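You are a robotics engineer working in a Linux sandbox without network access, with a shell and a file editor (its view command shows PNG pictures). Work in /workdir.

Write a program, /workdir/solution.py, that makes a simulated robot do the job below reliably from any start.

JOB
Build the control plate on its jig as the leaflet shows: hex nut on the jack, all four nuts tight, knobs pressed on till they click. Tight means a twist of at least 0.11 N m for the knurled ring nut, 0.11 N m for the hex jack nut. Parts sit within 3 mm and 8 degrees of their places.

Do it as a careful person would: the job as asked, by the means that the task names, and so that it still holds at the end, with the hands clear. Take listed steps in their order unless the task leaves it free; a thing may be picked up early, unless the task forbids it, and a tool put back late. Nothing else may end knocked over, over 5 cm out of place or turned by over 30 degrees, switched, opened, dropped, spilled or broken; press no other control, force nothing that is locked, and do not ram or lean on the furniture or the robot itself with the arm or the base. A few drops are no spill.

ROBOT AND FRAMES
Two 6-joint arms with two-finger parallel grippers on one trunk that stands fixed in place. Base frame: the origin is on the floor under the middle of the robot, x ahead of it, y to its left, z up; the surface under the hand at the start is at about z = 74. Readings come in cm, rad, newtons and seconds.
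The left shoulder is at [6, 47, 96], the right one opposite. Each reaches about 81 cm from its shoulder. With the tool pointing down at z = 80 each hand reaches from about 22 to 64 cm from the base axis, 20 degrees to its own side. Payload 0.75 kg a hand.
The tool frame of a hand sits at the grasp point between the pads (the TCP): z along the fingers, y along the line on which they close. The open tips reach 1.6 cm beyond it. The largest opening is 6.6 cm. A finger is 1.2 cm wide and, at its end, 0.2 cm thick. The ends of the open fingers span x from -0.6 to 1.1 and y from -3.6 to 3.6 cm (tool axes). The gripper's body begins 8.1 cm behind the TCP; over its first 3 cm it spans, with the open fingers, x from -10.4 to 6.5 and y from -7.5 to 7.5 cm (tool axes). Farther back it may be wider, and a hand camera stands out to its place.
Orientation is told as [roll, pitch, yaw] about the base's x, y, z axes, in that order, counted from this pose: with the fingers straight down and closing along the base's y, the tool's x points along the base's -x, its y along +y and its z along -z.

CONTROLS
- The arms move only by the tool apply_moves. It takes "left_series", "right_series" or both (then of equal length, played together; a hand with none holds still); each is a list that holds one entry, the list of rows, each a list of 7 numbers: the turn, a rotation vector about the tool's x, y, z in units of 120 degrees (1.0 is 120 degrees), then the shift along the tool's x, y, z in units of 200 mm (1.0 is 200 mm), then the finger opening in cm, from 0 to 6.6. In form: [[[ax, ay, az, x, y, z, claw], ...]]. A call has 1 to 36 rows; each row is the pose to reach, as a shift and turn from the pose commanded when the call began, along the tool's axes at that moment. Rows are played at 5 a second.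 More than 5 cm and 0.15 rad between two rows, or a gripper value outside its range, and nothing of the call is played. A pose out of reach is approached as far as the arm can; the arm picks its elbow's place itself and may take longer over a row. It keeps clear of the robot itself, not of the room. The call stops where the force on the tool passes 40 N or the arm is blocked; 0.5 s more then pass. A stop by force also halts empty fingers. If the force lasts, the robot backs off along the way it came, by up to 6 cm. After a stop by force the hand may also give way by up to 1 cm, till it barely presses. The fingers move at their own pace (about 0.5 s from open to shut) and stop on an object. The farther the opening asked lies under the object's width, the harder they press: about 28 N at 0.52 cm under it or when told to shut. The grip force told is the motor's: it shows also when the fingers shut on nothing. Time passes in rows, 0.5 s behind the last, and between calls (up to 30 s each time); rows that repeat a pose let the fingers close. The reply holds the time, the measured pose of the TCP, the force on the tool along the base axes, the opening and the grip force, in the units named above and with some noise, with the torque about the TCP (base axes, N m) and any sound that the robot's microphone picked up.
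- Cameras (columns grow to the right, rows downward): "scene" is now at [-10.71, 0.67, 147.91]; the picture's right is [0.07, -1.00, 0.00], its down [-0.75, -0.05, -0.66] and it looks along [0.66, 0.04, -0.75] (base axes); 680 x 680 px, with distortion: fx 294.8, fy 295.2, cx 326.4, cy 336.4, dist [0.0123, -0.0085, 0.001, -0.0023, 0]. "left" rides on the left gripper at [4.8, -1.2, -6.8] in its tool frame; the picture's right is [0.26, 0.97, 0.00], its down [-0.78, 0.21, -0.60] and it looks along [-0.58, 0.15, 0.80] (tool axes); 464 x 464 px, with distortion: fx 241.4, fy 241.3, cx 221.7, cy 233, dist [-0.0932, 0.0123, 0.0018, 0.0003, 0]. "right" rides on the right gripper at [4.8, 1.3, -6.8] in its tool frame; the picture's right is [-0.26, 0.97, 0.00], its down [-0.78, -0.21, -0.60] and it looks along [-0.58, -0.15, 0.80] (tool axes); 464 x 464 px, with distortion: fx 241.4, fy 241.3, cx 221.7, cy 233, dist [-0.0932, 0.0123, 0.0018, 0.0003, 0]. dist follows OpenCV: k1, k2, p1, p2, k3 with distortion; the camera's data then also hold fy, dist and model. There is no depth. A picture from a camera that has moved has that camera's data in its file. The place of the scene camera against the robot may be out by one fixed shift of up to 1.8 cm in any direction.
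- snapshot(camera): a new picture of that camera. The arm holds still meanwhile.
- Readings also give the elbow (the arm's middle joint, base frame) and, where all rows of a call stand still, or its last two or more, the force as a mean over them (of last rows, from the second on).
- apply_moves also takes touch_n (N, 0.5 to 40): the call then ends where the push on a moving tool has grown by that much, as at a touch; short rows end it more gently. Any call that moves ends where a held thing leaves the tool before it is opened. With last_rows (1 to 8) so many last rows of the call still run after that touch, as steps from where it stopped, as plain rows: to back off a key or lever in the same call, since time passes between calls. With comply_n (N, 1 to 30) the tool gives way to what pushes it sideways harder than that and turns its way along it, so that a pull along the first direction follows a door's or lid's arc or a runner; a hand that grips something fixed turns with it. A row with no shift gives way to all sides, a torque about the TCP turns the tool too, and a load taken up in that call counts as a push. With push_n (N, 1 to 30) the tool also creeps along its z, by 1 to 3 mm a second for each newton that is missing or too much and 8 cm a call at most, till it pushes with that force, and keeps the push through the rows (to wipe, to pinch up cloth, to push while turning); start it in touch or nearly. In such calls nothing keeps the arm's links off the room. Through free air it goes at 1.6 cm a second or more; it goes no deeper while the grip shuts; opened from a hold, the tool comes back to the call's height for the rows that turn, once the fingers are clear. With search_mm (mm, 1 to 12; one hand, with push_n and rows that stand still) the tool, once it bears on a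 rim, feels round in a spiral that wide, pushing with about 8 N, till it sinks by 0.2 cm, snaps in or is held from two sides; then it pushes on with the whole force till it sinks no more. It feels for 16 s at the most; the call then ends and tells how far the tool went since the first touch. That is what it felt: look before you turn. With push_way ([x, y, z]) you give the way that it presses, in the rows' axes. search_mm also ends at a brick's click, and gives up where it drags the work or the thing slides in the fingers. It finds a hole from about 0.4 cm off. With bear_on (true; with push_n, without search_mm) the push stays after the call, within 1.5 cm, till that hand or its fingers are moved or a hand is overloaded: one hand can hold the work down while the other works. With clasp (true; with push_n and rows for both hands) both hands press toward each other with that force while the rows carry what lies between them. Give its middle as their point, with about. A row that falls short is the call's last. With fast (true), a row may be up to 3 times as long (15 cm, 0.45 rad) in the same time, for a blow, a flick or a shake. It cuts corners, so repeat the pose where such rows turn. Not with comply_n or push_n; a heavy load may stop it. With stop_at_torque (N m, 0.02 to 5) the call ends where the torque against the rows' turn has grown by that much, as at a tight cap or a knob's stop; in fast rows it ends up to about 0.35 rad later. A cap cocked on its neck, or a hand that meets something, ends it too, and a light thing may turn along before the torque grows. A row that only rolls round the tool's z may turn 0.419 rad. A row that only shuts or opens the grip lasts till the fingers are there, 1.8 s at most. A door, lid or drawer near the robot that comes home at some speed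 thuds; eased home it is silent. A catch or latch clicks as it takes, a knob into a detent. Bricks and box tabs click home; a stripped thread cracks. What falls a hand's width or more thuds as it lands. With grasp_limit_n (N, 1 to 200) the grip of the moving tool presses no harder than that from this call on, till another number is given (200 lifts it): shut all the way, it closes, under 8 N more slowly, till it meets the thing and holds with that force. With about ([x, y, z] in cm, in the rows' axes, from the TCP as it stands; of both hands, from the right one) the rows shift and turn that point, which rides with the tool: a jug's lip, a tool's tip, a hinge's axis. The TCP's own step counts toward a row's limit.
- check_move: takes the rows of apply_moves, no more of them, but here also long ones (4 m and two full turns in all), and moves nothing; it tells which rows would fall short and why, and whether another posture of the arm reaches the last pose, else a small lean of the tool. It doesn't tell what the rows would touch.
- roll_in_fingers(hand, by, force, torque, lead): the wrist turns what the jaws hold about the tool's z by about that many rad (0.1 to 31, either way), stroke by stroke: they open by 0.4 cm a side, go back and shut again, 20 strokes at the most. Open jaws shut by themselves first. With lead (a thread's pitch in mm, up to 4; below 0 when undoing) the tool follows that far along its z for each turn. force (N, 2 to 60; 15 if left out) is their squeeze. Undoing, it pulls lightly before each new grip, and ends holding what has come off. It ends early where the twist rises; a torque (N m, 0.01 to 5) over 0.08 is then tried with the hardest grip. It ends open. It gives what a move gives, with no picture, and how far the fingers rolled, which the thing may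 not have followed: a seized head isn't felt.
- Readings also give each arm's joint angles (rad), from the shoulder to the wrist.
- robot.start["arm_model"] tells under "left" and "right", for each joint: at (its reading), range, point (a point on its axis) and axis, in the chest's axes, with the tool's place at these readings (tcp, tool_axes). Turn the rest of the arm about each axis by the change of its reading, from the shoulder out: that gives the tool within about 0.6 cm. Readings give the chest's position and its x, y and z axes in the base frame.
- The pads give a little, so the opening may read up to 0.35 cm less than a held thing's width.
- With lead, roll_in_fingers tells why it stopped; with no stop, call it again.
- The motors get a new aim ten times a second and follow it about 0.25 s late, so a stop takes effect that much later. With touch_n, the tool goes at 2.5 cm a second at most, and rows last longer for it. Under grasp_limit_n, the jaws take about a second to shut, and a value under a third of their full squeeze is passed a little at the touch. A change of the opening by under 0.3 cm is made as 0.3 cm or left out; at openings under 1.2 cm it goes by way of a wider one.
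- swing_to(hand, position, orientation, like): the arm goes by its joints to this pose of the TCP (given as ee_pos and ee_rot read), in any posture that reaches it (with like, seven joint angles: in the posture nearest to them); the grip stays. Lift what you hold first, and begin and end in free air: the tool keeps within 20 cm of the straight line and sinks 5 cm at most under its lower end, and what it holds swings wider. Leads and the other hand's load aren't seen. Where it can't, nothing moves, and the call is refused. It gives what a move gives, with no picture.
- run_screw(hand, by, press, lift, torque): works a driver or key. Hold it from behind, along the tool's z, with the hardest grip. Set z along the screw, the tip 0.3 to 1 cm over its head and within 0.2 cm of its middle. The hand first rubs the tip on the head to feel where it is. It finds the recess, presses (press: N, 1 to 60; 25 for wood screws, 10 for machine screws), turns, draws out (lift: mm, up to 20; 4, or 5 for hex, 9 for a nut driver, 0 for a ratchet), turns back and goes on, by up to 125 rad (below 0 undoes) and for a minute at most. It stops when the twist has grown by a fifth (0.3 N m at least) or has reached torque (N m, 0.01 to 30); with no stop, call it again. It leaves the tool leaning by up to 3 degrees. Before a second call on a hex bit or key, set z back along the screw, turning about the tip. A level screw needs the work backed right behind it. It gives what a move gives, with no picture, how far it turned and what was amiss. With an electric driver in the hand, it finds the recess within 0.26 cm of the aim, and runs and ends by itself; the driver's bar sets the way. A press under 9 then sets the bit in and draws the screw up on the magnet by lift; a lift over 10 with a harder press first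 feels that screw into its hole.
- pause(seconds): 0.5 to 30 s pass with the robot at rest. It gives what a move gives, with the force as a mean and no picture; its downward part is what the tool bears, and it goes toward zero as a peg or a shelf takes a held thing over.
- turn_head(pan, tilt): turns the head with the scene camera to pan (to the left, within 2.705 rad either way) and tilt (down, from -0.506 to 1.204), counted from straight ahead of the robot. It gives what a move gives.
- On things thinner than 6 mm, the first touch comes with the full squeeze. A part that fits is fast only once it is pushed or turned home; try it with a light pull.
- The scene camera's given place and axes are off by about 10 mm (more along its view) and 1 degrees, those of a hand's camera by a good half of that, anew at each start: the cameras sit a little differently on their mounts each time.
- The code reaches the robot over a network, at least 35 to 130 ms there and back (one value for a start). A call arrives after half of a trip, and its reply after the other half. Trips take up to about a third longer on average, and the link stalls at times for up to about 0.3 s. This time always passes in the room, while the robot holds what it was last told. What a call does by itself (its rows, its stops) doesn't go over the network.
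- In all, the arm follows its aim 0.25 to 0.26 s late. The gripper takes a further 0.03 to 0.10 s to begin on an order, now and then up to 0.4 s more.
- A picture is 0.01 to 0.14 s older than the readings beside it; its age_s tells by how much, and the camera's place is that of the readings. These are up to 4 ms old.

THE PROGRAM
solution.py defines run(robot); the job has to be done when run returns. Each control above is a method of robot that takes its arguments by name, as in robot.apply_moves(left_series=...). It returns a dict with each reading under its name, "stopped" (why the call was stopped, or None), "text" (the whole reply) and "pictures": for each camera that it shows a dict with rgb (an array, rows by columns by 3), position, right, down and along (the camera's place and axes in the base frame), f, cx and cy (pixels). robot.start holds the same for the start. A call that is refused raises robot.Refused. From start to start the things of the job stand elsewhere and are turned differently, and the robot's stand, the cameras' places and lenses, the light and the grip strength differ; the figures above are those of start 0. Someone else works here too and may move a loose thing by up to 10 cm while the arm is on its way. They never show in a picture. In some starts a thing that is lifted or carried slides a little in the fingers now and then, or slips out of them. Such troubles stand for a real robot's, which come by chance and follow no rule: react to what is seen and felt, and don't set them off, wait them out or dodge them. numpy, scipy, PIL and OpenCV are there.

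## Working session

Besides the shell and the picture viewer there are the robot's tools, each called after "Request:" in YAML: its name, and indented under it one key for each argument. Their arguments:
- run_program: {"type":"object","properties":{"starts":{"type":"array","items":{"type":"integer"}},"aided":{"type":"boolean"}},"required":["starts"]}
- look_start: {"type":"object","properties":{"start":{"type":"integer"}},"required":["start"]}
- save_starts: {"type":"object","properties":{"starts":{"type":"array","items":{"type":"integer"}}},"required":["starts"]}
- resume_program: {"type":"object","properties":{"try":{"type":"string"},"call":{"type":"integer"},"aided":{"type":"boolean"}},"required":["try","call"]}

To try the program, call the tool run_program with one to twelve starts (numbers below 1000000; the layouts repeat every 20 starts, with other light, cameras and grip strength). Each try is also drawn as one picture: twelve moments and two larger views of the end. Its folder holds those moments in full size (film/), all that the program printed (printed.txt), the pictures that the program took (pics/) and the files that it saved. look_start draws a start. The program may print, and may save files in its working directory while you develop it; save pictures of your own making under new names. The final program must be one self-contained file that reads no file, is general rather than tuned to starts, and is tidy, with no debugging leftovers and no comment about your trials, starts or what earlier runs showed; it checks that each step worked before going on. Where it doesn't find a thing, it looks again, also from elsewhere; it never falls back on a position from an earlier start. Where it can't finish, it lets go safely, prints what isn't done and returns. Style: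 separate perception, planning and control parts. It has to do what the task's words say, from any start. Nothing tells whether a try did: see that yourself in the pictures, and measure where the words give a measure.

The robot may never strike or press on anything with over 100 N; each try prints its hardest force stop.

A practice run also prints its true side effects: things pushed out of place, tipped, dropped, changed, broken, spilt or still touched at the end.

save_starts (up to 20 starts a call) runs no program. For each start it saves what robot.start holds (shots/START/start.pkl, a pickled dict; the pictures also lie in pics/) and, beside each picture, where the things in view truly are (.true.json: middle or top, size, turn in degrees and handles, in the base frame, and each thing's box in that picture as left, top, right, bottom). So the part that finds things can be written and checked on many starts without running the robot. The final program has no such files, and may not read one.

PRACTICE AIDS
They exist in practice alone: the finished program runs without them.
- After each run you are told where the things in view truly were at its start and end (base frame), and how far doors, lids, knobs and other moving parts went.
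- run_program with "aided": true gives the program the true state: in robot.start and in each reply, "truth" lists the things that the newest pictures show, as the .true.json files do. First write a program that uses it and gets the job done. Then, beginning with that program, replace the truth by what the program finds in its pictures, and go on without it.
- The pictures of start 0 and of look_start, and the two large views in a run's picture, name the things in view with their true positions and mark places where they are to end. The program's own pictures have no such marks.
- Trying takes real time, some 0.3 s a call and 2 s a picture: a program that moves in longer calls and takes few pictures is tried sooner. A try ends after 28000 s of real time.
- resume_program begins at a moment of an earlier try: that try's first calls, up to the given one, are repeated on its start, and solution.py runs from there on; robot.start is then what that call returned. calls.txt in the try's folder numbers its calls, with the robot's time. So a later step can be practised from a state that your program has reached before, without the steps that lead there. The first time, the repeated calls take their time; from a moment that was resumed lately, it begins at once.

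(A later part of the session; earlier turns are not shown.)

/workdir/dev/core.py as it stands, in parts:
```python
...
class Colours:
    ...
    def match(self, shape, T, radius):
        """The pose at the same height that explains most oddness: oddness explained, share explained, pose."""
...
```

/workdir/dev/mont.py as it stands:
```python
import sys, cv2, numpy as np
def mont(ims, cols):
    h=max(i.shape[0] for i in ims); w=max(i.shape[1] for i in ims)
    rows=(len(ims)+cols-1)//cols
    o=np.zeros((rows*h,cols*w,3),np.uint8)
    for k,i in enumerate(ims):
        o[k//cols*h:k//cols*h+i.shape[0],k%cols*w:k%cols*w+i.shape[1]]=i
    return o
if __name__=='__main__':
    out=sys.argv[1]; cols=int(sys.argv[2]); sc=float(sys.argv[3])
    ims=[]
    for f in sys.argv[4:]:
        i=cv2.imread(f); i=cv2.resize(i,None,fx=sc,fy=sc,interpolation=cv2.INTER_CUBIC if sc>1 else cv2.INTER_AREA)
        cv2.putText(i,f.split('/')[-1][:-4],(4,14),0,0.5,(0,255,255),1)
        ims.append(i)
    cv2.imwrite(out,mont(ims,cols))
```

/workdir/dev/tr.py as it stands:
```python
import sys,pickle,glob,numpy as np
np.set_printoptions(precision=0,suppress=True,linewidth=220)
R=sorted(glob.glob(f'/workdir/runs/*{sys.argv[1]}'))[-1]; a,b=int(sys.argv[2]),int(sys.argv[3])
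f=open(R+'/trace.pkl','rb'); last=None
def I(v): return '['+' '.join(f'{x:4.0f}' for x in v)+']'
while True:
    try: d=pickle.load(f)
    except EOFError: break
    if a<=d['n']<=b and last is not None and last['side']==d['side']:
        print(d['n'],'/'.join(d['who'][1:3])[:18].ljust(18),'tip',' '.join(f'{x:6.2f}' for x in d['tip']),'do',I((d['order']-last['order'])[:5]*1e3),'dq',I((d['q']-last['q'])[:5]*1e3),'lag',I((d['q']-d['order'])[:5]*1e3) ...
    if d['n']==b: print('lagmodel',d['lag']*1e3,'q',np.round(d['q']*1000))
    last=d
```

```bash
cd /workdir; R=runs/035_start144; python3 dev/mont.py /tmp/m.png 4 0.9 $R/o0288_held.jpg $R/o0304_seen.jpg $R/o0313_held.jpg $R/o0329_found.jpg runs/035_start147/o0535_found.jpg runs/035_start147/o0537_found.jpg runs/035_start147/o0540_found.jpg runs/035_start147/o0560_found.jpg; python3 dev/tr.py 035_start144 304 316 | cut -c1-200; python3 dev/tr.py 035_start144 283 292 | cut -c1-200
```

```text
305 follow/move        tip  12.29  -5.47   1.41 do [   2   22   -3   -0  -21] dq [   1   22    5    2  -19] lag [   1   11   -1   -2   10] u [  10   10    8] F [  -6   -2    4] 5.20 
306 nudge/glide        tip  12.50  -5.50   1.15 do [   0    4   -0    1  -15] dq [  -1    5    0    1  -14] lag [  -0   12   -1   -2   12] u [  10   10    8] F [  -6   -2    2] 5.20 
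307 nudge/glide        tip  12.60  -5.38   1.07 do [   0    2   -0    5   -4] dq [   0    0    5    5  -13] lag [  -0   10    4   -2    2] u [  10   10    8] F [   6    2    2] 5.20 
308 nudge/glide        tip  12.29  -5.51   0.73 do [   0    0    0   -0   15] dq [  -0    8   -7   -2   18] lag [  -1   17   -3   -3    6] u [  10   10    8] F [ -13   -5    2] 5.20 
309 follow/move        tip  12.43  -5.58   1.14 do [  -0   -6   -0   -9   -1] dq [   1  -12   10   -8   -7] lag [   0   12    7   -2    1] u [   9   10    8] F [   7    2    2] 5.20 
310 nudge/glide        tip  12.54  -5.44   1.08 do [   0    2   -0    9   -8] dq [   0   -0    5    7  -14] lag [   0   10   12   -5   -5] u [  10   10    8] F [   7    3    2] 5.20 
311 nudge/glide        tip  12.51  -5.48   0.91 do [   0    1    0    2    0] dq [  -1    3    0    1   -1] lag [  -1   12   12   -6   -6] u [  10   10    8] F [   5    2    1] 5.20 
312 grip/pick          tip  12.00  -5.31   0.76 do [   0    0    0    0    0] dq [   4   -1    4    3   13] lag [   4   11   16   -3    7] u [  10   10    8] F [ -16   -6    3] 3.31 
314 follow/move        tip  11.72  -5.43   2.66 do [   0  -76   -3  -10   56] dq [  -0  -27  -15  -10   61] lag [   4   60    4   -2   12] u [  10    0    0] F [   0   -0   -5] 0.16 
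315 follow/move        tip  -0.23  -5.35   5.47 do [ -59 -373  987  962 -350] dq [ -59 -429  995  955 -363] lag [   3    4   12  -10   -1] u [   0   10    0] F [  -7   -3    2] 0.16 
316 relax/let_go       tip  -0.20  -5.38   5.45 do [   1  -24    4   -7   -0] dq [  -0    0   -2   -7   -1] lag [   2   28    6  -10   -2] u [  10    4    4] F [  -1    0   -2] 0.16 
lagmodel [[ 1.  7.  2. -5. -4. -0.]
 [ 3. 49. 15. -0.  2.  6.]] q [ 353. -686. 1488. 1272.  754.  957.]
283 follow/move        tip  11.93  -6.15   1.80 do [   5   24  -11    2  -15] dq [   4   22   -3   -0  -13] lag [  -2    6   15   -3    2] u [  10   10    0] F [  -8   -3    3] 5.20 
284 nudge/glide        tip  12.16  -6.02   1.48 do [   0    7   -0    4  -12] dq [  -0    7    0    8  -19] lag [  -2    6   16    0   -5] u [  10   10    0] F [   4    1    2] 5.20 
285 nudge/glide        tip  12.01  -6.18   1.23 do [  -0    2    0   -4    5] dq [   0    4   -3   -8    9] lag [  -2    8   12   -3   -0] u [  10   10    0] F [ -18   -8    2] 5.20 
286 nudge/glide        tip  12.00  -6.03   1.21 do [   0    2   -0    5   -4] dq [   1   -1    5    8   -7] lag [  -2    6   17   -1   -4] u [  10   10    0] F [   6    3    2] 5.20 
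287 grip/pick          tip  11.99  -6.02   1.16 do [   0    0    0    0    0] dq [  -1    1    1    3   -1] lag [  -2    7   18    2   -5] u [  10   10    0] F [   9    2    5] 3.48 
289 follow/move        tip  11.84  -6.13   2.80 do [   0  -82   15   -9   31] dq [  -0  -27   -4  -11   39] lag [  -2   61   -2   -0    3] u [  10    0   10] F [  10    4   -6] 3.48 
290 follow/move        tip  12.03  -6.02   7.11 do [  91 -390  789  110 -350] dq [   2  -66  -14  -17   59] lag [ -92  385 -805 -127  412] u [  10   10   10] F [ -18   -7    0] 0.00 STOP
291 relax/let_go       tip  12.06  -6.02   7.11 do [ -91  357 -812 -126  410] dq [  -0    1   -1   -0   -0] lag [  -1   29    6   -0    2] u [   5    5    5] F [ -17   -6    0] 0.00 
292 follow/move        tip  11.91  -6.09   8.30 do [   0  -49  -38  -11   56] dq [  -0   -0  -42   -9   57] lag [  -1   77    2    2    3] u [   5    0    0] F [  -3   -0   -5] 0.00 
lagmodel [[-2.  7.  3. -2.  2. -2.]
 [ 1. 50. 11.  1.  2. -2.]] q [ 369. -331.  474.  419. 1228. 1870.]
```

View /tmp/m.png

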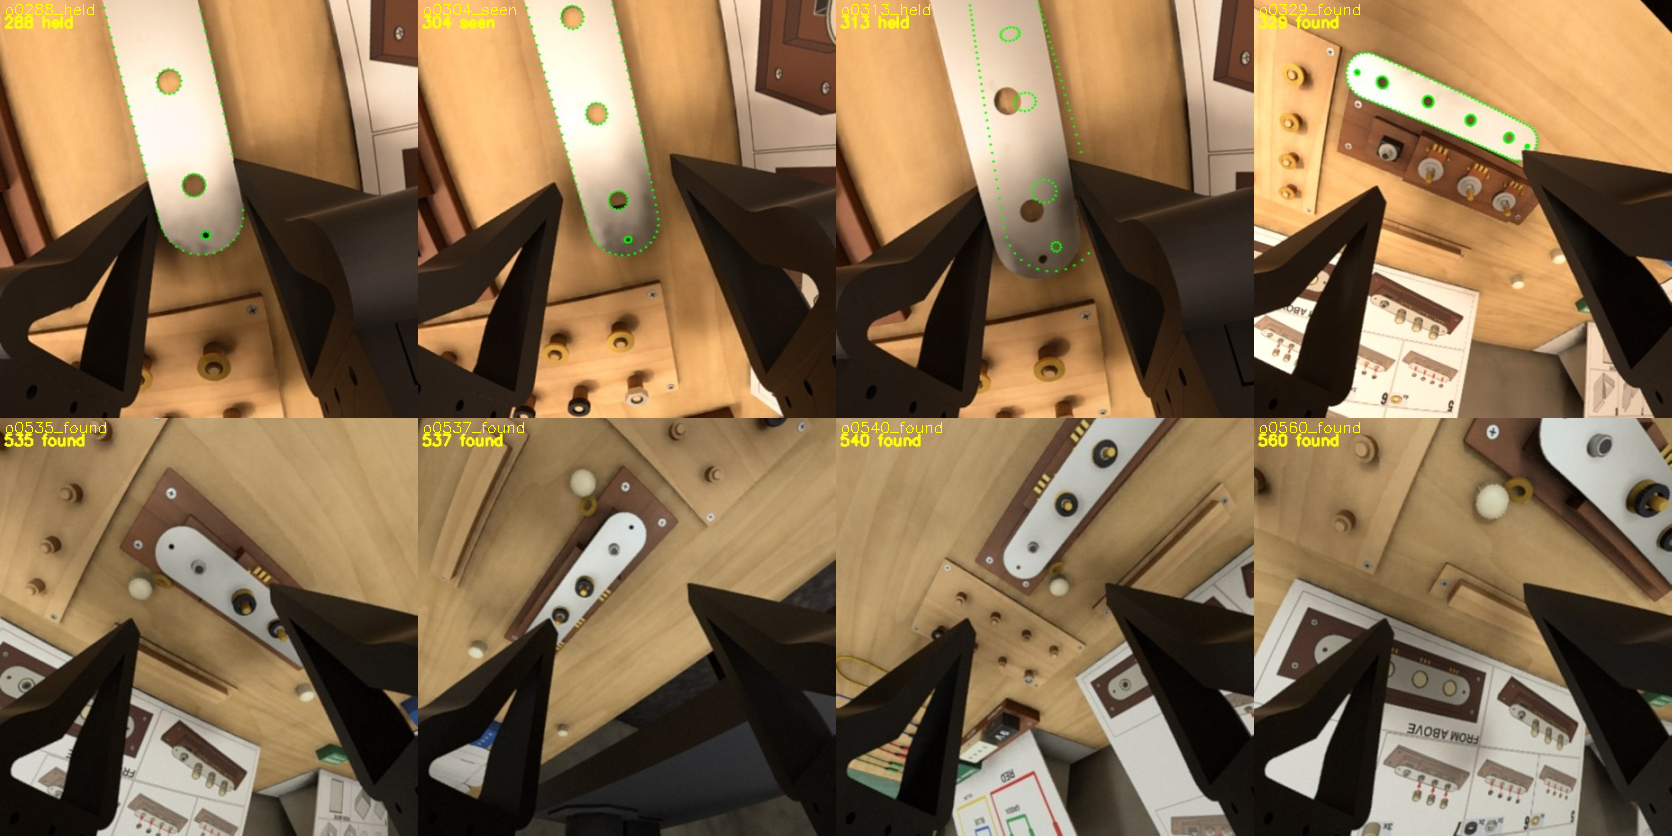

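```bash
cd /workdir; python3 - <<'E'
import glob,re,numpy as np,collections
D=collections.defaultdict(list)
for f in sorted(glob.glob('runs/035_start*/log.txt')):
    prev=''
    for l in open(f):
        m=re.match(r'\[(\d+)\] held (\D+) (\S+) (\S+) \[(.*)\]',l)
        if m:
            v=np.array(m[5].split(),float); d=float(m[4])-float(m[3])
            if d>0.025: D[m[2]].append(f"{f[14:17]}:{m[1]} {prev[:5]} {float(m[3]):.2f} +{d:.2f} {v.round(2).tolist()}")
        if 'station' not in l and l.startswith('['): prev=l.split('] ')[1]
for k,v in D.items():
    print(k); print('\n'.join('  '+x for x in v[:16]))
E
grep -n "def overlay" -A14 dev/harness.py; grep -n "def load" -A8 dev/harness.py; cat dev/x.py | head -40
```

```text
pot
  144:166 grip  0.23 +0.40 [0.42, -0.34, 0.19, 0.01, 0.0, 0.04]
  146:77 held  0.54 +0.21 [0.04, -0.01, -0.14, -0.01, -0.02, -0.08]
  148:75 held  0.59 +0.18 [0.01, -0.01, -0.11, -0.0, -0.01, -0.06]
  149:131 held  0.48 +0.21 [0.0, 0.04, -0.17, -0.0, -0.0, -0.1]
  162:285 held  0.62 +0.03 [-0.0, 0.03, -0.07, 0.02, -0.0, -0.01]
jack
  144:257 held  0.59 +0.03 [-0.33, -0.06, -0.05, -0.03, 0.13, 0.0]
  147:171 grip  0.72 +0.03 [-0.04, -0.07, 0.22, -0.03, 0.02, 0.0]
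  147:174 held  0.63 +0.03 [0.02, 0.06, 0.14, -0.02, 0.01, -0.0]
  151:153 held  0.57 +0.03 [-0.1, 0.52, -0.18, 0.24, 0.04, -0.03]
  153:180 grip  0.64 +0.05 [0.1, -0.05, 0.06, -0.02, -0.02, 0.16]
  155:176 held  0.70 +0.05 [-0.27, 0.0, -0.12, -0.0, 0.13, 0.01]
  155:178 held  0.61 +0.04 [-0.3, 0.01, -0.0, 0.0, 0.12, 0.0]
plate
  144:313 grip  0.07 +0.05 [0.15, 0.14, -2.78, -0.47, 0.01, -0.04]
  162:245 held  0.46 +0.43 [0.0, -0.07, -0.82, -0.13, 0.03, -0.01]
washer
  146:247 grip  0.89 +0.03 [0.02, -0.04, 0.1, 0.02, 0.01, -0.0]
  146:407 grip  0.77 +0.12 [-0.02, 0.02, -0.07, 0.02, 0.01, 0.0]
  146:429 grip  0.75 +0.12 [0.04, 0.01, 0.03, 0.0, -0.01, 0.0]
  147:266 grip  0.23 +0.62 [0.14, -0.43, 0.09, -0.02, -0.01, -0.0]
  147:304 grip  0.81 +0.08 [0.0, 0.03, 0.06, 0.02, -0.0, -0.0]
  147:366 grip  0.74 +0.04 [-0.01, -0.01, 0.17, 0.0, 0.0, -0.0]
  150:334 grip  0.81 +0.05 [0.02, -0.02, 0.16, 0.0, 0.02, -0.0]
  150:367 grip  0.69 +0.07 [-0.0, -0.04, -0.06, 0.03, -0.0, -0.01]
  151:213 grip  0.68 +0.04 [-0.02, -0.11, 0.16, -0.01, 0.0, -0.0]
  151:298 held  0.70 +0.03 [-0.02, -0.05, 0.08, 0.02, 0.01, 0.01]
  152:269 grip  0.71 +0.04 [-0.0, 0.04, 0.12, 0.02, 0.0, 0.0]
  152:296 grip  0.73 +0.03 [-0.02, -0.03, 0.13, 0.0, 0.01, -0.0]
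  153:246 held  0.47 +0.03 [-0.03, -0.04, 0.1, 0.05, -0.01, 0.0]
  153:370 grip  0.61 +0.05 [-0.04, -0.07, 0.16, -0.0, 0.0, -0.0]
  157:234 held  0.71 +0.03 [-0.02, -0.08, 0.12, -0.01, -0.0, -0.0]
  162:376 grip  0.73 +0.06 [0.07, 0.1, 0.01, 0.01, -0.0, -0.0]
hex nut
  146:906 grip  0.72 +0.05 [-0.03, -0.02, 0.19, -0.02, -0.0, 0.0]
  149:786 grip  0.75 +0.05 [-0.08, -0.1, 0.18, -0.01, 0.0, -0.0]
  152:713 grip  0.69 +0.06 [-0.03, -0.03, 0.18, 0.0, 0.0, -0.0]
  153:814 grip  0.68 +0.04 [-0.02, -0.01, 0.16, -0.0, -0.0, 0.0]
  153:817 held  0.64 +0.03 [-0.03, -0.04, 0.06, -0.02, 0.01, -0.01]
  157:800 grip  0.75 +0.07 [-0.11, -0.14, 0.18, -0.01, 0.01, 0.01]
  162:555 grip  0.75 +0.04 [-0.06, -0.09, 0.17, -0.0, 0.01, 0.0]
  162:558 held  0.64 +0.04 [-0.07, -0.08, 0.19, -0.02, 0.01, -0.0]
knob
  146:1064 grip  0.56 +0.03 [0.04, -0.0, -0.06, 0.02, -0.0, -0.02]
  146:1111 grip  0.57 +0.05 [0.1, -0.07, -0.15, 0.03, -0.01, 0.0]
  146:1114 held  0.74 +0.05 [-0.02, 0.02, 0.07, -0.05, -0.02, -0.0]
  149:930 held  0.67 +0.03 [0.05, 0.01, -0.08, 0.01, -0.0, -0.0]
  149:1017 grip  0.56 +0.04 [0.02, 0.01, -0.06, 0.01, 0.01, 0.03]
  151:800 grip  0.51 +0.05 [0.03, -0.0, -0.08, 0.06, -0.01, -0.03]
  151:803 held  0.61 +0.13 [0.02, -0.07, 0.06, -0.09, -0.0, 0.04]
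  151:904 held  0.52 +0.03 [0.06, -0.01, -0.14, 0.01, -0.01, -0.01]
  152:831 grip  0.48 +0.03 [0.09, -0.03, 0.06, -0.0, -0.03, 0.01]
  152:889 held  0.66 +0.04 [0.06, -0.06, -0.05, -0.05, -0.04, 0.03]
  153:924 grip  0.48 +0.03 [0.07, -0.04, -0.15, 0.01, -0.03, -0.01]
  153:969 grip  0.51 +0.03 [0.06, -0.08, -0.16, 0.01, -0.0, -0.01]
  153:972 held  0.66 +0.05 [0.03, -0.06, -0.12, 0.01, 0.01, 0.01]
  162:1276 grip  0.71 +0.03 [0.07, -0.01, -0.1, 0.02, -0.01, -0.01]
  162:1329 grip  0.63 +0.05 [0.11, -0.0, -0.07, 0.0, -0.07, -0.05]
ring nut
  148:324 grip  0.69 +0.04 [0.06, 0.04, -0.09, 0.08, -0.11, -0.01]
  148:356 grip  0.73 +0.04 [0.05, 0.09, -0.16, 0.06, -0.04, 0.0]
  148:359 held  0.63 +0.08 [-0.06, -0.06, 0.2, 0.02, -0.03, -0.0]
  152:582 grip  0.59 +0.04 [-0.06, -0.04, 0.12, -0.03, 0.01, 0.02]
  157:374 grip  0.81 +0.04 [-0.1, -0.07, 0.12, -0.0, 0.01, -0.01]
  157:537 grip  0.60 +0.03 [0.13, -0.1, -0.16, -0.2, -0.17, 0.01]
  157:540 held  0.60 +0.04 [0.06, -0.03, -0.12, -0.02, 0.0, 0.01]
  157:659 grip  0.69 +0.03 [-0.05, -0.05, 0.1, -0.01, 0.01, -0.01]
39:def overlay(view,items,scale=2,centre=None,half=None):
40-    im=cv2.resize(view.rgb[...,::-1],None,fx=scale,fy=scale,interpolation=cv2.INTER_CUBIC)
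41-    for shape,T,col in items:
42-        idx=view.visible(shape,T)
43-        if len(idx)==0: continue
44-        for p in view.pixels(carry(T,shape.points[idx])):
45-            cv2.circle(im,tuple(np.round(((p+.5)*scale-.5)*16).astype(int)),12,col,-1,cv2.LINE_AA,4)
46-    if centre is not None:
47-        c=(view.pixels(np.array(centre,float))*scale).astype(int); h=int(half*scale)
48-        im=cv2.copyMakeBorder(im,h,h,h,h,0); c=np.clip(c,0,464*scale); im=im[c[1]:c[1]+2*h,c[0]:c[0]+2*h]
49-    return im
24:def load(path):
25-    n,state=pickle.load(open(path,'rb')); core.CALLS[0]=n
26-    return state
27-def truth_parts(truth,origin):
28-    out=[]
29-    if isinstance(truth,dict): truth=truth['things']
30-    for t in truth:
31-        c=np.array(t['centre'])-origin; yaw=deg(t['yaw']+90)
32-        k={'control pot':POT,'jack socket':JACK,'bare control plate':PLATE,'brass washer':WASHER,'knurled ring nut':RING_NUT,'hex jack nut':HEX_NUT,'cream dome knob':KNOB}.get(t['name'])
from harness import *
import main
def trace(run):
    out=[]
    with open(f'/workdir/runs/{run}/trace.pkl','rb') as f:
        while True:
            try: out.append(pickle.load(f))
            except EOFError: return out
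def adopt(job,run,call,side):
    d=[t for t in trace(run) if t['n']<=call and t['side']==side][-1]
    arm=[a for a in job.hands.arms if a.side==side][0]
    job.hands.arm=arm; core.CALLS[0]=call
    arm.q,arm.order,arm.play_used,arm.lag,arm.opening=d['q'],d['order'],d['used'],d['lag'],d['opening']
    arm.claw=d['opening']
    return arm
class Lab:
    def __init__(s,job,arm,nut):
        s.job,s.arm,s.nut,s.H=job,arm,nut,job.hands; s.last=None; s.total=0
        s.name={RING_NUT:'knurled ring nut',HEX_NUT:'hex jack nut'}[nut.kind]
    def yaw(s,guess=0.0):
        r=s.job.robot.snapshot(camera=s.arm.side)
        t=r['truth']; t=t['things'] if isinstance(t,dict) else t
        t=[x for x in t if x['name']==s.name and x['centre'][2]>77]
        if not t: return np.nan
        y=-deg(t[0]['yaw'])
        if s.last is not None: s.total+=wrap(y-s.last-guess,np.pi)+guess
        s.last=y; s.info=(t[0]['yaw'],t[0]['tilt'],t[0]['centre'],r.get(s.arm.side+'_moment'))
        return s.total
    def grip(s,height=None,dx=0.0,back=True,depth=0.2):
        arm,nut=s.arm,s.nut
        height=height or max(nut.T[2,3],NUT_SEAT+0.17)
        start,arc,sway=plan_stroke(arm,nut,height); s.sway=sway
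        start=start@pose((dx,0,0))
        if norm(arm.tip-nut.middle)>0.9:
            s.H.go(arm,shifted(start,UP*2.5),nut.kind.grip_width+SPREAD_TO_TURN); s.H.look(); arm.move(shifted(start,UP*.6),pace=.8)
        else:
            b=wrap(yaw_of(start@inverse(arm.tool))-2.5)+2.5
            arm.follow(arm.circling(nut.middle,b,0.36,sway),free=False,fast=True)
        miss=arm.glide(start,sideways=.1,over=.08,under=height-NUT_SEAT-.04)
        arm.grip(0); z=arm.tip[2]
```

```bash
cd /workdir; wc -l src/*.py; cat src/0_dev.py src/1_geometry.py src/2_models.py
```

```text
    19 src/0_dev.py
   186 src/1_geometry.py
   189 src/2_models.py
   163 src/3_view.py
   307 src/4_find.py
   378 src/5_arm.py
   135 src/6_see.py
   237 src/7_plan.py
   642 src/8_job.py
  2256 total
def note(*a):
    import numpy as np
    def f(x):
        if isinstance(x,np.ndarray): return np.array2string(x,precision=3,suppress_small=True,max_line_width=250)
        if isinstance(x,(float,np.floating)): return f'{x:.3f}'
        return str(x)
    line=' '.join([f'[{CALLS[0]}]']+[f(x) for x in a])
    if LOG[0] is None: print(line)
    else: LOG[0].write(line+'\n'); LOG[0].flush()
CALLS=[0]; LOG=[None]
LAGS=[]
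SHOWN=[None]
def SHOW(*a):
    if SHOWN[0]: SHOWN[0](*a)
CHECKS=[None]
def CHECK(*a):
    if CHECKS[0]: CHECKS[0](*a)
def TEXT(side, reply):
    if reply.get("stopped") or "heard" in reply["text"]: note('TEXT', side, reply["stopped"], [l for l in reply["text"].split("\n") if not l.startswith(("left_", "right_", "chest", "head pan", "time"))])
import collections
import functools
import itertools

import cv2
import numpy as np
from scipy.spatial import ConvexHull
from scipy.spatial.transform import Rotation

X_AXIS, Y_AXIS, UP = np.eye(3)
deg = np.radians
norm = np.linalg.norm


class Trouble(Exception):
    """A step did not work."""


# ============================================================ geometry

def turn(vector):
    return cv2.Rodrigues(np.asarray(vector, float).reshape(3, 1))[0]


def turn_vector(R):
    return Rotation.from_matrix(R).as_rotvec()


def pose(position=(0, 0, 0), R=None):
    T = np.eye(4)
    T[:3, 3] = position
    if R is not None:
        T[:3, :3] = R
    return T


def upright(position, yaw=0.0):
    return pose(position, turn(UP * yaw))


def inverse(T):
    return pose(-T[:3, :3].T @ T[:3, 3], T[:3, :3].T)


def carry(T, points):
    return np.asarray(points, float) @ T[:3, :3].T + T[:3, 3]


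def twist(step, pivot):
    """The motion that turns by step[3:] about pivot and shifts by step[:3]."""
    R = turn(step[3:])
    return pose(pivot - R @ pivot + step[:3], R)


def untwist(T, pivot):
    return np.r_[carry(T, pivot) - pivot, turn_vector(T[:3, :3])]


def shifted(T, shift):
    return pose(shift) @ T


def unit(v):
    return v / (norm(v, axis=-1, keepdims=True) + 1e-12)


def wrap(angle, period=2 * np.pi):
    return (angle + period / 2) % period - period / 2


def yaw_of(T):
    return np.arctan2(T[1, 0] - T[0, 1], T[0, 0] + T[1, 1])


def tilt_of(T):
    return np.arccos(np.clip(T[2, 2], -1, 1))


def circle(radius, x=0.0, y=0.0, sides=24):
    a = np.arange(sides) * 2 * np.pi / sides
    if sides > 6:
        radius *= 1 + (np.pi / sides) ** 2 / 3
    return np.c_[x + radius * np.cos(a), y + radius * np.sin(a)]


def rectangle(x0, x1, y0, y1):
    return np.array([[x0, y0], [x1, y0], [x1, y1], [x0, y1]], float)


def level(outline, z):
    return np.c_[outline, np.full(len(outline), z)]


def fill(size, points):
    """A mask of the convex hull of (column, row) points."""
    hull = cv2.convexHull(np.rint(np.clip(points, -2000, 2000) * 16).astype(np.int32))
    return cv2.fillConvexPoly(np.zeros(size, np.uint8), hull, 1, shift=4) > 0


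class Solid:
    """A convex body, with sample points along its edges and along rims drawn on its faces."""

    def __init__(self, corners, tone=None, step=0.25, rims=()):
        self.corners, self.tone, self.rims = np.asarray(corners, float), tone, rims
        hull = ConvexHull(self.corners)
        faces = hull.equations
        self.planes = faces[np.unique(faces.round(6), axis=0, return_index=True)[1]]
        self.middle = self.corners.mean(0)
        self.radius = norm(self.corners - self.middle, axis=1).max()
        edges = []
        for i, (simplex, neighbours) in enumerate(zip(hull.simplices, hull.neighbors)):
            for k, j in enumerate(neighbours):
                if i < j and faces[i, :3] @ faces[j, :3] < 0.99999:
                    edges.append((*self.corners[np.delete(simplex, k)], faces[i, :3], faces[j, :3]))
        for rim, normal in rims:
            edges += [(a, b, normal, normal) for a, b in zip(rim, np.roll(rim, 1, 0))]
        points, spans, normals = [], [], []
        for a, b, n1, n2 in edges:
            count = max(1, int(norm(b - a) / step + 0.8))
            points += [a + (b - a) * (k + 0.5) / count for k in range(count)]
            spans += [(b - a) / count] * count
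            normals += [(n1, n2)] * count
        self.points, self.spans, self.normals = map(np.array, (points, spans, normals))
        bend = (self.normals[:, 0] * self.normals[:, 1]).sum(1)
        self.sharp = (bend < 0.7) | (bend > 0.99999)

    def shows(self, eye):
        """Which edge samples are outline or crease as seen from eye."""
        front = np.einsum("nkj,nj->nk", self.normals, eye - self.points) > 0
        return (front[:, 0] != front[:, 1]) | (front[:, 0] & self.sharp)

    def entry(self, eye, points, margin=0.0):
        """The share of the way from eye to each point at which it enters the solid, else inf."""
        way = points - eye
        t = np.clip(way @ (self.middle - eye) / (way * way).sum(1), 0, 1)
        near = norm(eye + t[:, None] * way - self.middle, axis=1) < self.radius + 2 * margin + 0.02
        share = np.full(len(points), np.inf)
        if near.any():
            rate = way[near] @ self.planes[:, :3].T
            t = -(self.planes[:, :3] @ eye + self.planes[:, 3] - margin) / np.where(rate == 0, 1e-12, rate)
            first, last = np.where(rate < 0, t, 0).max(1), np.where(rate >= 0, t, 1).min(1)
            share[near] = np.where(first < np.minimum(last, 1), first, np.inf)
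        return share

    def distance(self, points):
        return (points @ self.planes[:, :3].T + self.planes[:, 3]).max(1)


def prism(outline, z0, z1, tone=None, holes=(), step=0.25, through=False):
    rims = [(level(h, z1), UP) for h in holes] + [(level(h, z0), -UP) for h in holes if through]
    return Solid(np.vstack([level(outline, z0), level(outline, z1)]), tone, step, rims)


def lathe(profile, tone, step=0.15):
    return Solid(np.vstack([level(circle(r), z) for r, z in profile]), tone, step)


class Shape:
    """A rigid body made of convex solids."""

    def __init__(self, solids):
        self.solids = solids
        self.points = np.vstack([s.points for s in solids])
        self.spans = np.vstack([s.spans for s in solids])
        self.corners = np.vstack([s.corners for s in solids])
        self.middle = (self.corners.min(0) + self.corners.max(0)) / 2
        self.radius = norm(self.corners - self.middle, axis=1).max()

    def entries(self, eye, points, margin=0.0):
        return np.array([s.entry(eye, points, margin) for s in self.solids])

    def hides(self, eye, points, margin=0.0):
        way = unit(points - eye)
        near = norm(np.cross(way, self.middle - eye), axis=1) < self.radius + 2 * margin + 0.02
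        hidden = np.zeros(len(points), bool)
        if near.any():
            hidden[near] = np.isfinite(self.entries(eye, points[near], margin)).any(0)
        return hidden

    def shows(self, eye):
        index = np.flatnonzero(np.concatenate([s.shows(eye) for s in self.solids]))
        return index[~self.hides(eye, self.points[index], -0.004)]

    def distance(self, points):
        return np.min([s.distance(points) for s in self.solids], axis=0)


# ============================================================ the station and its parts
# The work frame has its origin on the bench under the middle of the jig, x away from the robot.

BENCH_HEIGHT = 74.0
POST_Y = (6.3, 2.1, -2.1, -6.3)             # three pots and the jack
BLOCK_TOP, LOW_BLOCK_TOP, BOARD_TOP = 2.48, 1.64, 0.5
POT_FLOOR, JACK_FLOOR = 1.8, 0.78
PLATE_SEAT, WASHER_SEAT, NUT_SEAT, KNOB_SEAT = 3.08, 3.28, 3.43, 4.03
BUSHING_TOP, SHAFT_TOP, PIN_TOP = 3.88, 4.98, 1.92
PLATE_STAND = np.array([12.0, 0.0, 1.7])
PEG_X = (-2.6, 1.8, 6.2, 10.6)
WASHER_PEG_Y, NUT_PEG_Y, PEG_TOP = -15.9, -21.5, 1.6
PEGS = [np.array([x, y, PEG_TOP]) for y in (WASHER_PEG_Y, NUT_PEG_Y) for x in PEG_X]
LEANING = pose((1.17, 0, -0.52), turn(Y_AXIS * deg(41)))     # a ring that leans on a peg
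BENCH = (-20.0, 19.0)                       # from its front edge to the leaflets
LEAFLET_FOOT, LEAFLET_SLANT = 18.0, 0.65
BOARD = (-5.97, 13.97, -23.97, -13.03)


def jig_solids():
    screws = [circle(0.32, x, y, 12) for x in (-2.2, 2.2) for y in (-10.41, 10.41)]
    pockets = [circle(1.24, 0, y, 32) for y in POST_Y[:3]]
    socket = rectangle(-0.86, 0.86, POST_Y[3] - 1.01, POST_Y[3] + 1.01)
    pins = [prism(circle(0.12, -1.77, y + side, 8), BLOCK_TOP, 2.97, "brass")
            for y in POST_Y[:3] for side in (-1.05, 1.05)]
    return [prism(rectangle(-3.39, 3.39, -11.48, 11.48), 0, 0.77, "walnut", screws, 0.4),
            prism(rectangle(-2.59, 2.59, -4.2, 8.6), 0.77, BLOCK_TOP - 0.02, "walnut", pockets, 0.4),
            prism(rectangle(-1.97, 1.97, -8.58, -4.2), 0.77, LOW_BLOCK_TOP - 0.02, "walnut", [socket], 0.3),
            *pins]


def board_solids():
    screws = [circle(0.32, x, y, 12) for x in (-5.3, 13.3) for y in (-23.29, -13.7)]
    solids = [prism(rectangle(*BOARD), 0, BOARD_TOP - 0.02, "wood", screws, 0.5)]
    for x in PEG_X:
        for y in (WASHER_PEG_Y, NUT_PEG_Y):
            solids += [prism(circle(0.58, x, y, 12), BOARD_TOP, PEG_TOP - 0.04, "wood", step=0.4),
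                       prism(circle(0.27, x, y, 8), PEG_TOP - 0.04, PIN_TOP, "wood", step=0.4)]
    return solids


def pot_solids():
    lugs = [prism(rectangle(-2.49, -1.96, y - 0.145, y + 0.145), 0.9, 0.97, "brass", step=0.15)
            for y in (-0.52, 0, 0.52)]
    return [prism(circle(1.2, sides=32), 0, 1.08, "steel"),
            prism(circle(0.82), 1.08, 1.28, "steel"),
            lathe([(0.447, 1.28), (0.447, 1.9), (0.3, 2.08)], "steel"),
            prism(circle(0.275, sides=16), 2.08, 3.18, "brass", step=0.15),
            prism(rectangle(-1.96, -0.8, -0.79, 0.79), 0.9, 1.03, "orange", step=0.15), *lugs]


def jack_solids():
    return [prism(rectangle(-0.78, 0.78, -0.93, 0.93), 0, 2.09, "black", step=0.15),
            prism(circle(0.795), 2.09, 2.2, "steel"),
            lathe([(0.445, 2.2), (0.445, 2.85), (0.34, 3.05)], "steel"),
            prism(circle(0.275, sides=16), 3.0, 3.1, "black")]


def plate_solids():
    a = np.linspace(0, np.pi, 17)
    end = np.c_[1.8 * np.cos(a), 7.6 + 1.8 * np.sin(a)]
    holes = [circle(0.48, 0, y, 16) for y in POST_Y] + [circle(0.18, 0, y, 10) for y in (-8.51, 8.51)]
    return [prism(np.vstack([end, -end]), 0, 0.2, "steel", holes, 0.4, through=True)]


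def ring_solids(outline, hole, height, tone):
    return [prism(outline, 0, height, tone, [circle(hole, sides=20)], 0.15, through=True)]


class Kind:
    """A sort of part: its shape, where the finger tips take it and how it may be turned."""

    def __init__(self, name, solids, grip_width, grip_height, leeway, easy_lean, period=None, outline=0.43):
        self.name, self.shape = name, Shape(solids)
        self.grip_width, self.grip_height = grip_width, grip_height
        self.leeway = leeway            # how much higher the tips may take it, or let it go
        self.easy_lean = deg(easy_lean)
        self.period = period            # turn after which it looks the same; None if round
        self.height = self.shape.corners[:, 2].max()
        self.slide = self.height - grip_height      # how far it may slide down before it leaves the fingers
        self.outline = outline          # the least share of its outline that shows where it truly is
        self.falls = []                 # how it may lie on a level top when it has toppled


class Part:
    """A part at pose T; score tells how well it was seen, and from how far."""

    def __init__(self, kind, T, score=0.0, distance=0.0):
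        self.kind, self.T, self.score, self.distance = kind, T, score, distance
        self.turned = 0.0               # how far a nut has been screwed on

    @property
    def middle(self):
        return carry(self.T, UP * self.kind.height / 2)

    @property
    def body(self):
        return self.kind.shape, self.T


class Relief:
    """The height of the highest thing over each cell of the bench."""

    CELL, CORNER, SIZE = 0.15, np.array([-30.0, -50.0]), (480, 700)

    def __init__(self, bodies=()):
        self.grid = np.zeros(self.SIZE, np.float32)
        for shape, T in bodies:
            for solid in shape.solids:
                corners = carry(T, solid.corners)
                cells = (corners[:, :2] - self.CORNER) / self.CELL
                low = np.maximum(cells.min(0).astype(int), 0)
                patch = self.grid[low[0]:max(0, int(cells[:, 0].max()) + 2), low[1]:max(0, int(cells[:, 1].max()) + 2)]
                if patch.size:
                    np.maximum(patch, fill(patch.shape, (cells - low)[:, ::-1]) * corners[:, 2].max(), out=patch)

    @classmethod
    def cells(cls, points):
        index = np.clip(np.rint((points[..., :2] - cls.CORNER) / cls.CELL).astype(int), 0, np.array(cls.SIZE) - 1)
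        return index[..., 0], index[..., 1]

    def at(self, points):
        return self.grid[self.cells(points)]


STATION = Shape(jig_solids() + board_solids())
STAND = Shape([prism(rectangle(10.4, 13.6, -8.55, 8.55), 0, 0.2, "wood", step=0.5),
               prism(rectangle(11.2, 12.8, -7.6, 7.6), 0.2, 1.7, "wood", step=0.5)])
PLATFORM = Shape([prism(rectangle(0, 20, -45, 45), 0, 82.9, step=20)])      # the robot's own, in the base frame
UNDER_THE_PLATE = Shape([prism(rectangle(-3.4, 3.4, -9.4, 9.4), 0, 2.85, step=20)])     # no room for fingers
FIXTURES = [(STATION, np.eye(4)), (STAND, np.eye(4))]
POT = Kind("pot", pot_solids(), 0.89, 1.48, 0.1, 16, 2 * np.pi)
JACK = Kind("jack", jack_solids(), 0.89, 2.4, 0.1, 16, np.pi)
PLATE = Kind("plate", plate_solids(), 3.6, -0.65, 0.75, 30, np.pi)
WASHER = Kind("washer", ring_solids(circle(0.89, sides=32), 0.48, 0.15, "brass"), 1.78, -0.12, 0.22, 20)
RING_NUT = Kind("ring nut", ring_solids(circle(0.83, sides=32), 0.45, 0.4, "black"), 1.66, -0.05, 0.2, 22)
HEX_NUT = Kind("hex nut", ring_solids(circle(0.866, sides=6), 0.46, 0.4, "steel"), 1.6, -0.05, 0.2, 22, np.pi / 3)
KNOB = Kind("knob", [lathe(((0.98, 0), (0.98, 1.45), (0.7, 1.67), (0.3, 1.79)), "cream")], 1.96, 0.35, 0.5, 20,
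            outline=0.33)
RINGS, TALL_PARTS = (WASHER, RING_NUT, HEX_NUT), (POT, JACK, KNOB)
NUTS = (RING_NUT, HEX_NUT)


class Step:
    """One part's way onto the jig, told by the heights of its underside."""

    def __init__(self, kind, y, gate, release, rest, slack, tilt):
        self.kind, self.y = kind, y
        self.gate = gate                # where it may catch on a rim
        self.release = release          # where it is let go
        self.rest = rest                # where it then comes to rest
        self.slack, self.tilt = slack, deg(tilt)    # how much higher, and how tilted, it may be seen there

    def pose(self, z, yaw=0.0):
        return upright((0, self.y, z), yaw)

    def covers(self, other):
        return self.rest > other.rest and (self.y == other.y or PLATE in (self.kind, other.kind))


# The leaflet's stages, in their order; within a stage the order is free.
STAGES = ([Step(POT, y, BLOCK_TOP, POT_FLOOR, POT_FLOOR, 0.16, 3) for y in POST_Y[:3]],
          [Step(JACK, POST_Y[3], LOW_BLOCK_TOP, JACK_FLOOR, JACK_FLOOR, 0.16, 3.5)],
          [Step(PLATE, 0, SHAFT_TOP, 3.4, PLATE_SEAT, 0.14, 2.5)],
          [Step(WASHER, y, SHAFT_TOP, 3.65, WASHER_SEAT, 0.2, 7) for y in POST_Y[:3]]
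          + [Step(WASHER, POST_Y[3], BUSHING_TOP, 3.55, WASHER_SEAT, 0.2, 7)],
          [Step(RING_NUT, y, SHAFT_TOP, 3.95, 3.85, 0.35, 15) for y in (POST_Y[1], POST_Y[2], POST_Y[0])]
          + [Step(HEX_NUT, POST_Y[3], None, 3.75, 3.9, 0.25, 10)],
          [Step(KNOB, y, SHAFT_TOP, 4.25, KNOB_SEAT, 0.5, 10) for y in POST_Y[:3]])

# The hand, in its tool frame.
TIP_Z, TIP_X0, TIP_X1 = 1.55, -0.1, 0.87
TIP = np.array([(TIP_X0 + TIP_X1) / 2, 0, TIP_Z])
FINGER_END = np.array([(TIP_X1, 0, TIP_Z), (TIP_X0, 0, TIP_Z), (TIP_X1, 0.21, TIP_Z), (TIP_X0, 0.21, TIP_Z),
                       (1.68, 0.39, -2.5), (-1.56, 0.39, -2.5), (1.68, 1.99, -2.5), (-1.56, 1.2, -2.5)])
FINGER_ROOT = np.vstack([FINGER_END[4:], [(3.4, 0.7, -5.5), (3.4, 3.2, -5.5), (-2.6, 0.7, -5.5), (-2.6, 2.6, -5.5),
                                          (2.0, 0.8, -8.1), (2.0, 3.2, -8.1), (-2.6, 0.8, -8.1), (-2.6, 3.2, -8.1)]])
HAND_BODY = Shape([prism(rectangle(-2.8, 3.0, -7.5, 7.5), -13, -8.1, step=1.5),
                   prism(rectangle(3.0, 6.5, -2.8, 2.8), -11, -6.6, step=1.5),
                   prism(rectangle(-10.4, -2.8, -2.6, 2.6), -13, -8.1, step=1.5)])
FINGER = Shape([Solid(FINGER_END, "black", 0.12), Solid(FINGER_ROOT, "black", 1.0)])
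OTHER_FINGER = Shape([Solid(s.corners * [1, -1, 1], "black", step) for s, step in zip(FINGER.solids, (0.12, 1.0))])


def fingers_at(tool, opening):
    """Both fingers as (shape, pose)."""
    return [(FINGER, tool @ pose((0, opening / 2, 0))), (OTHER_FINGER, tool @ pose((0, -opening / 2, 0)))]
```

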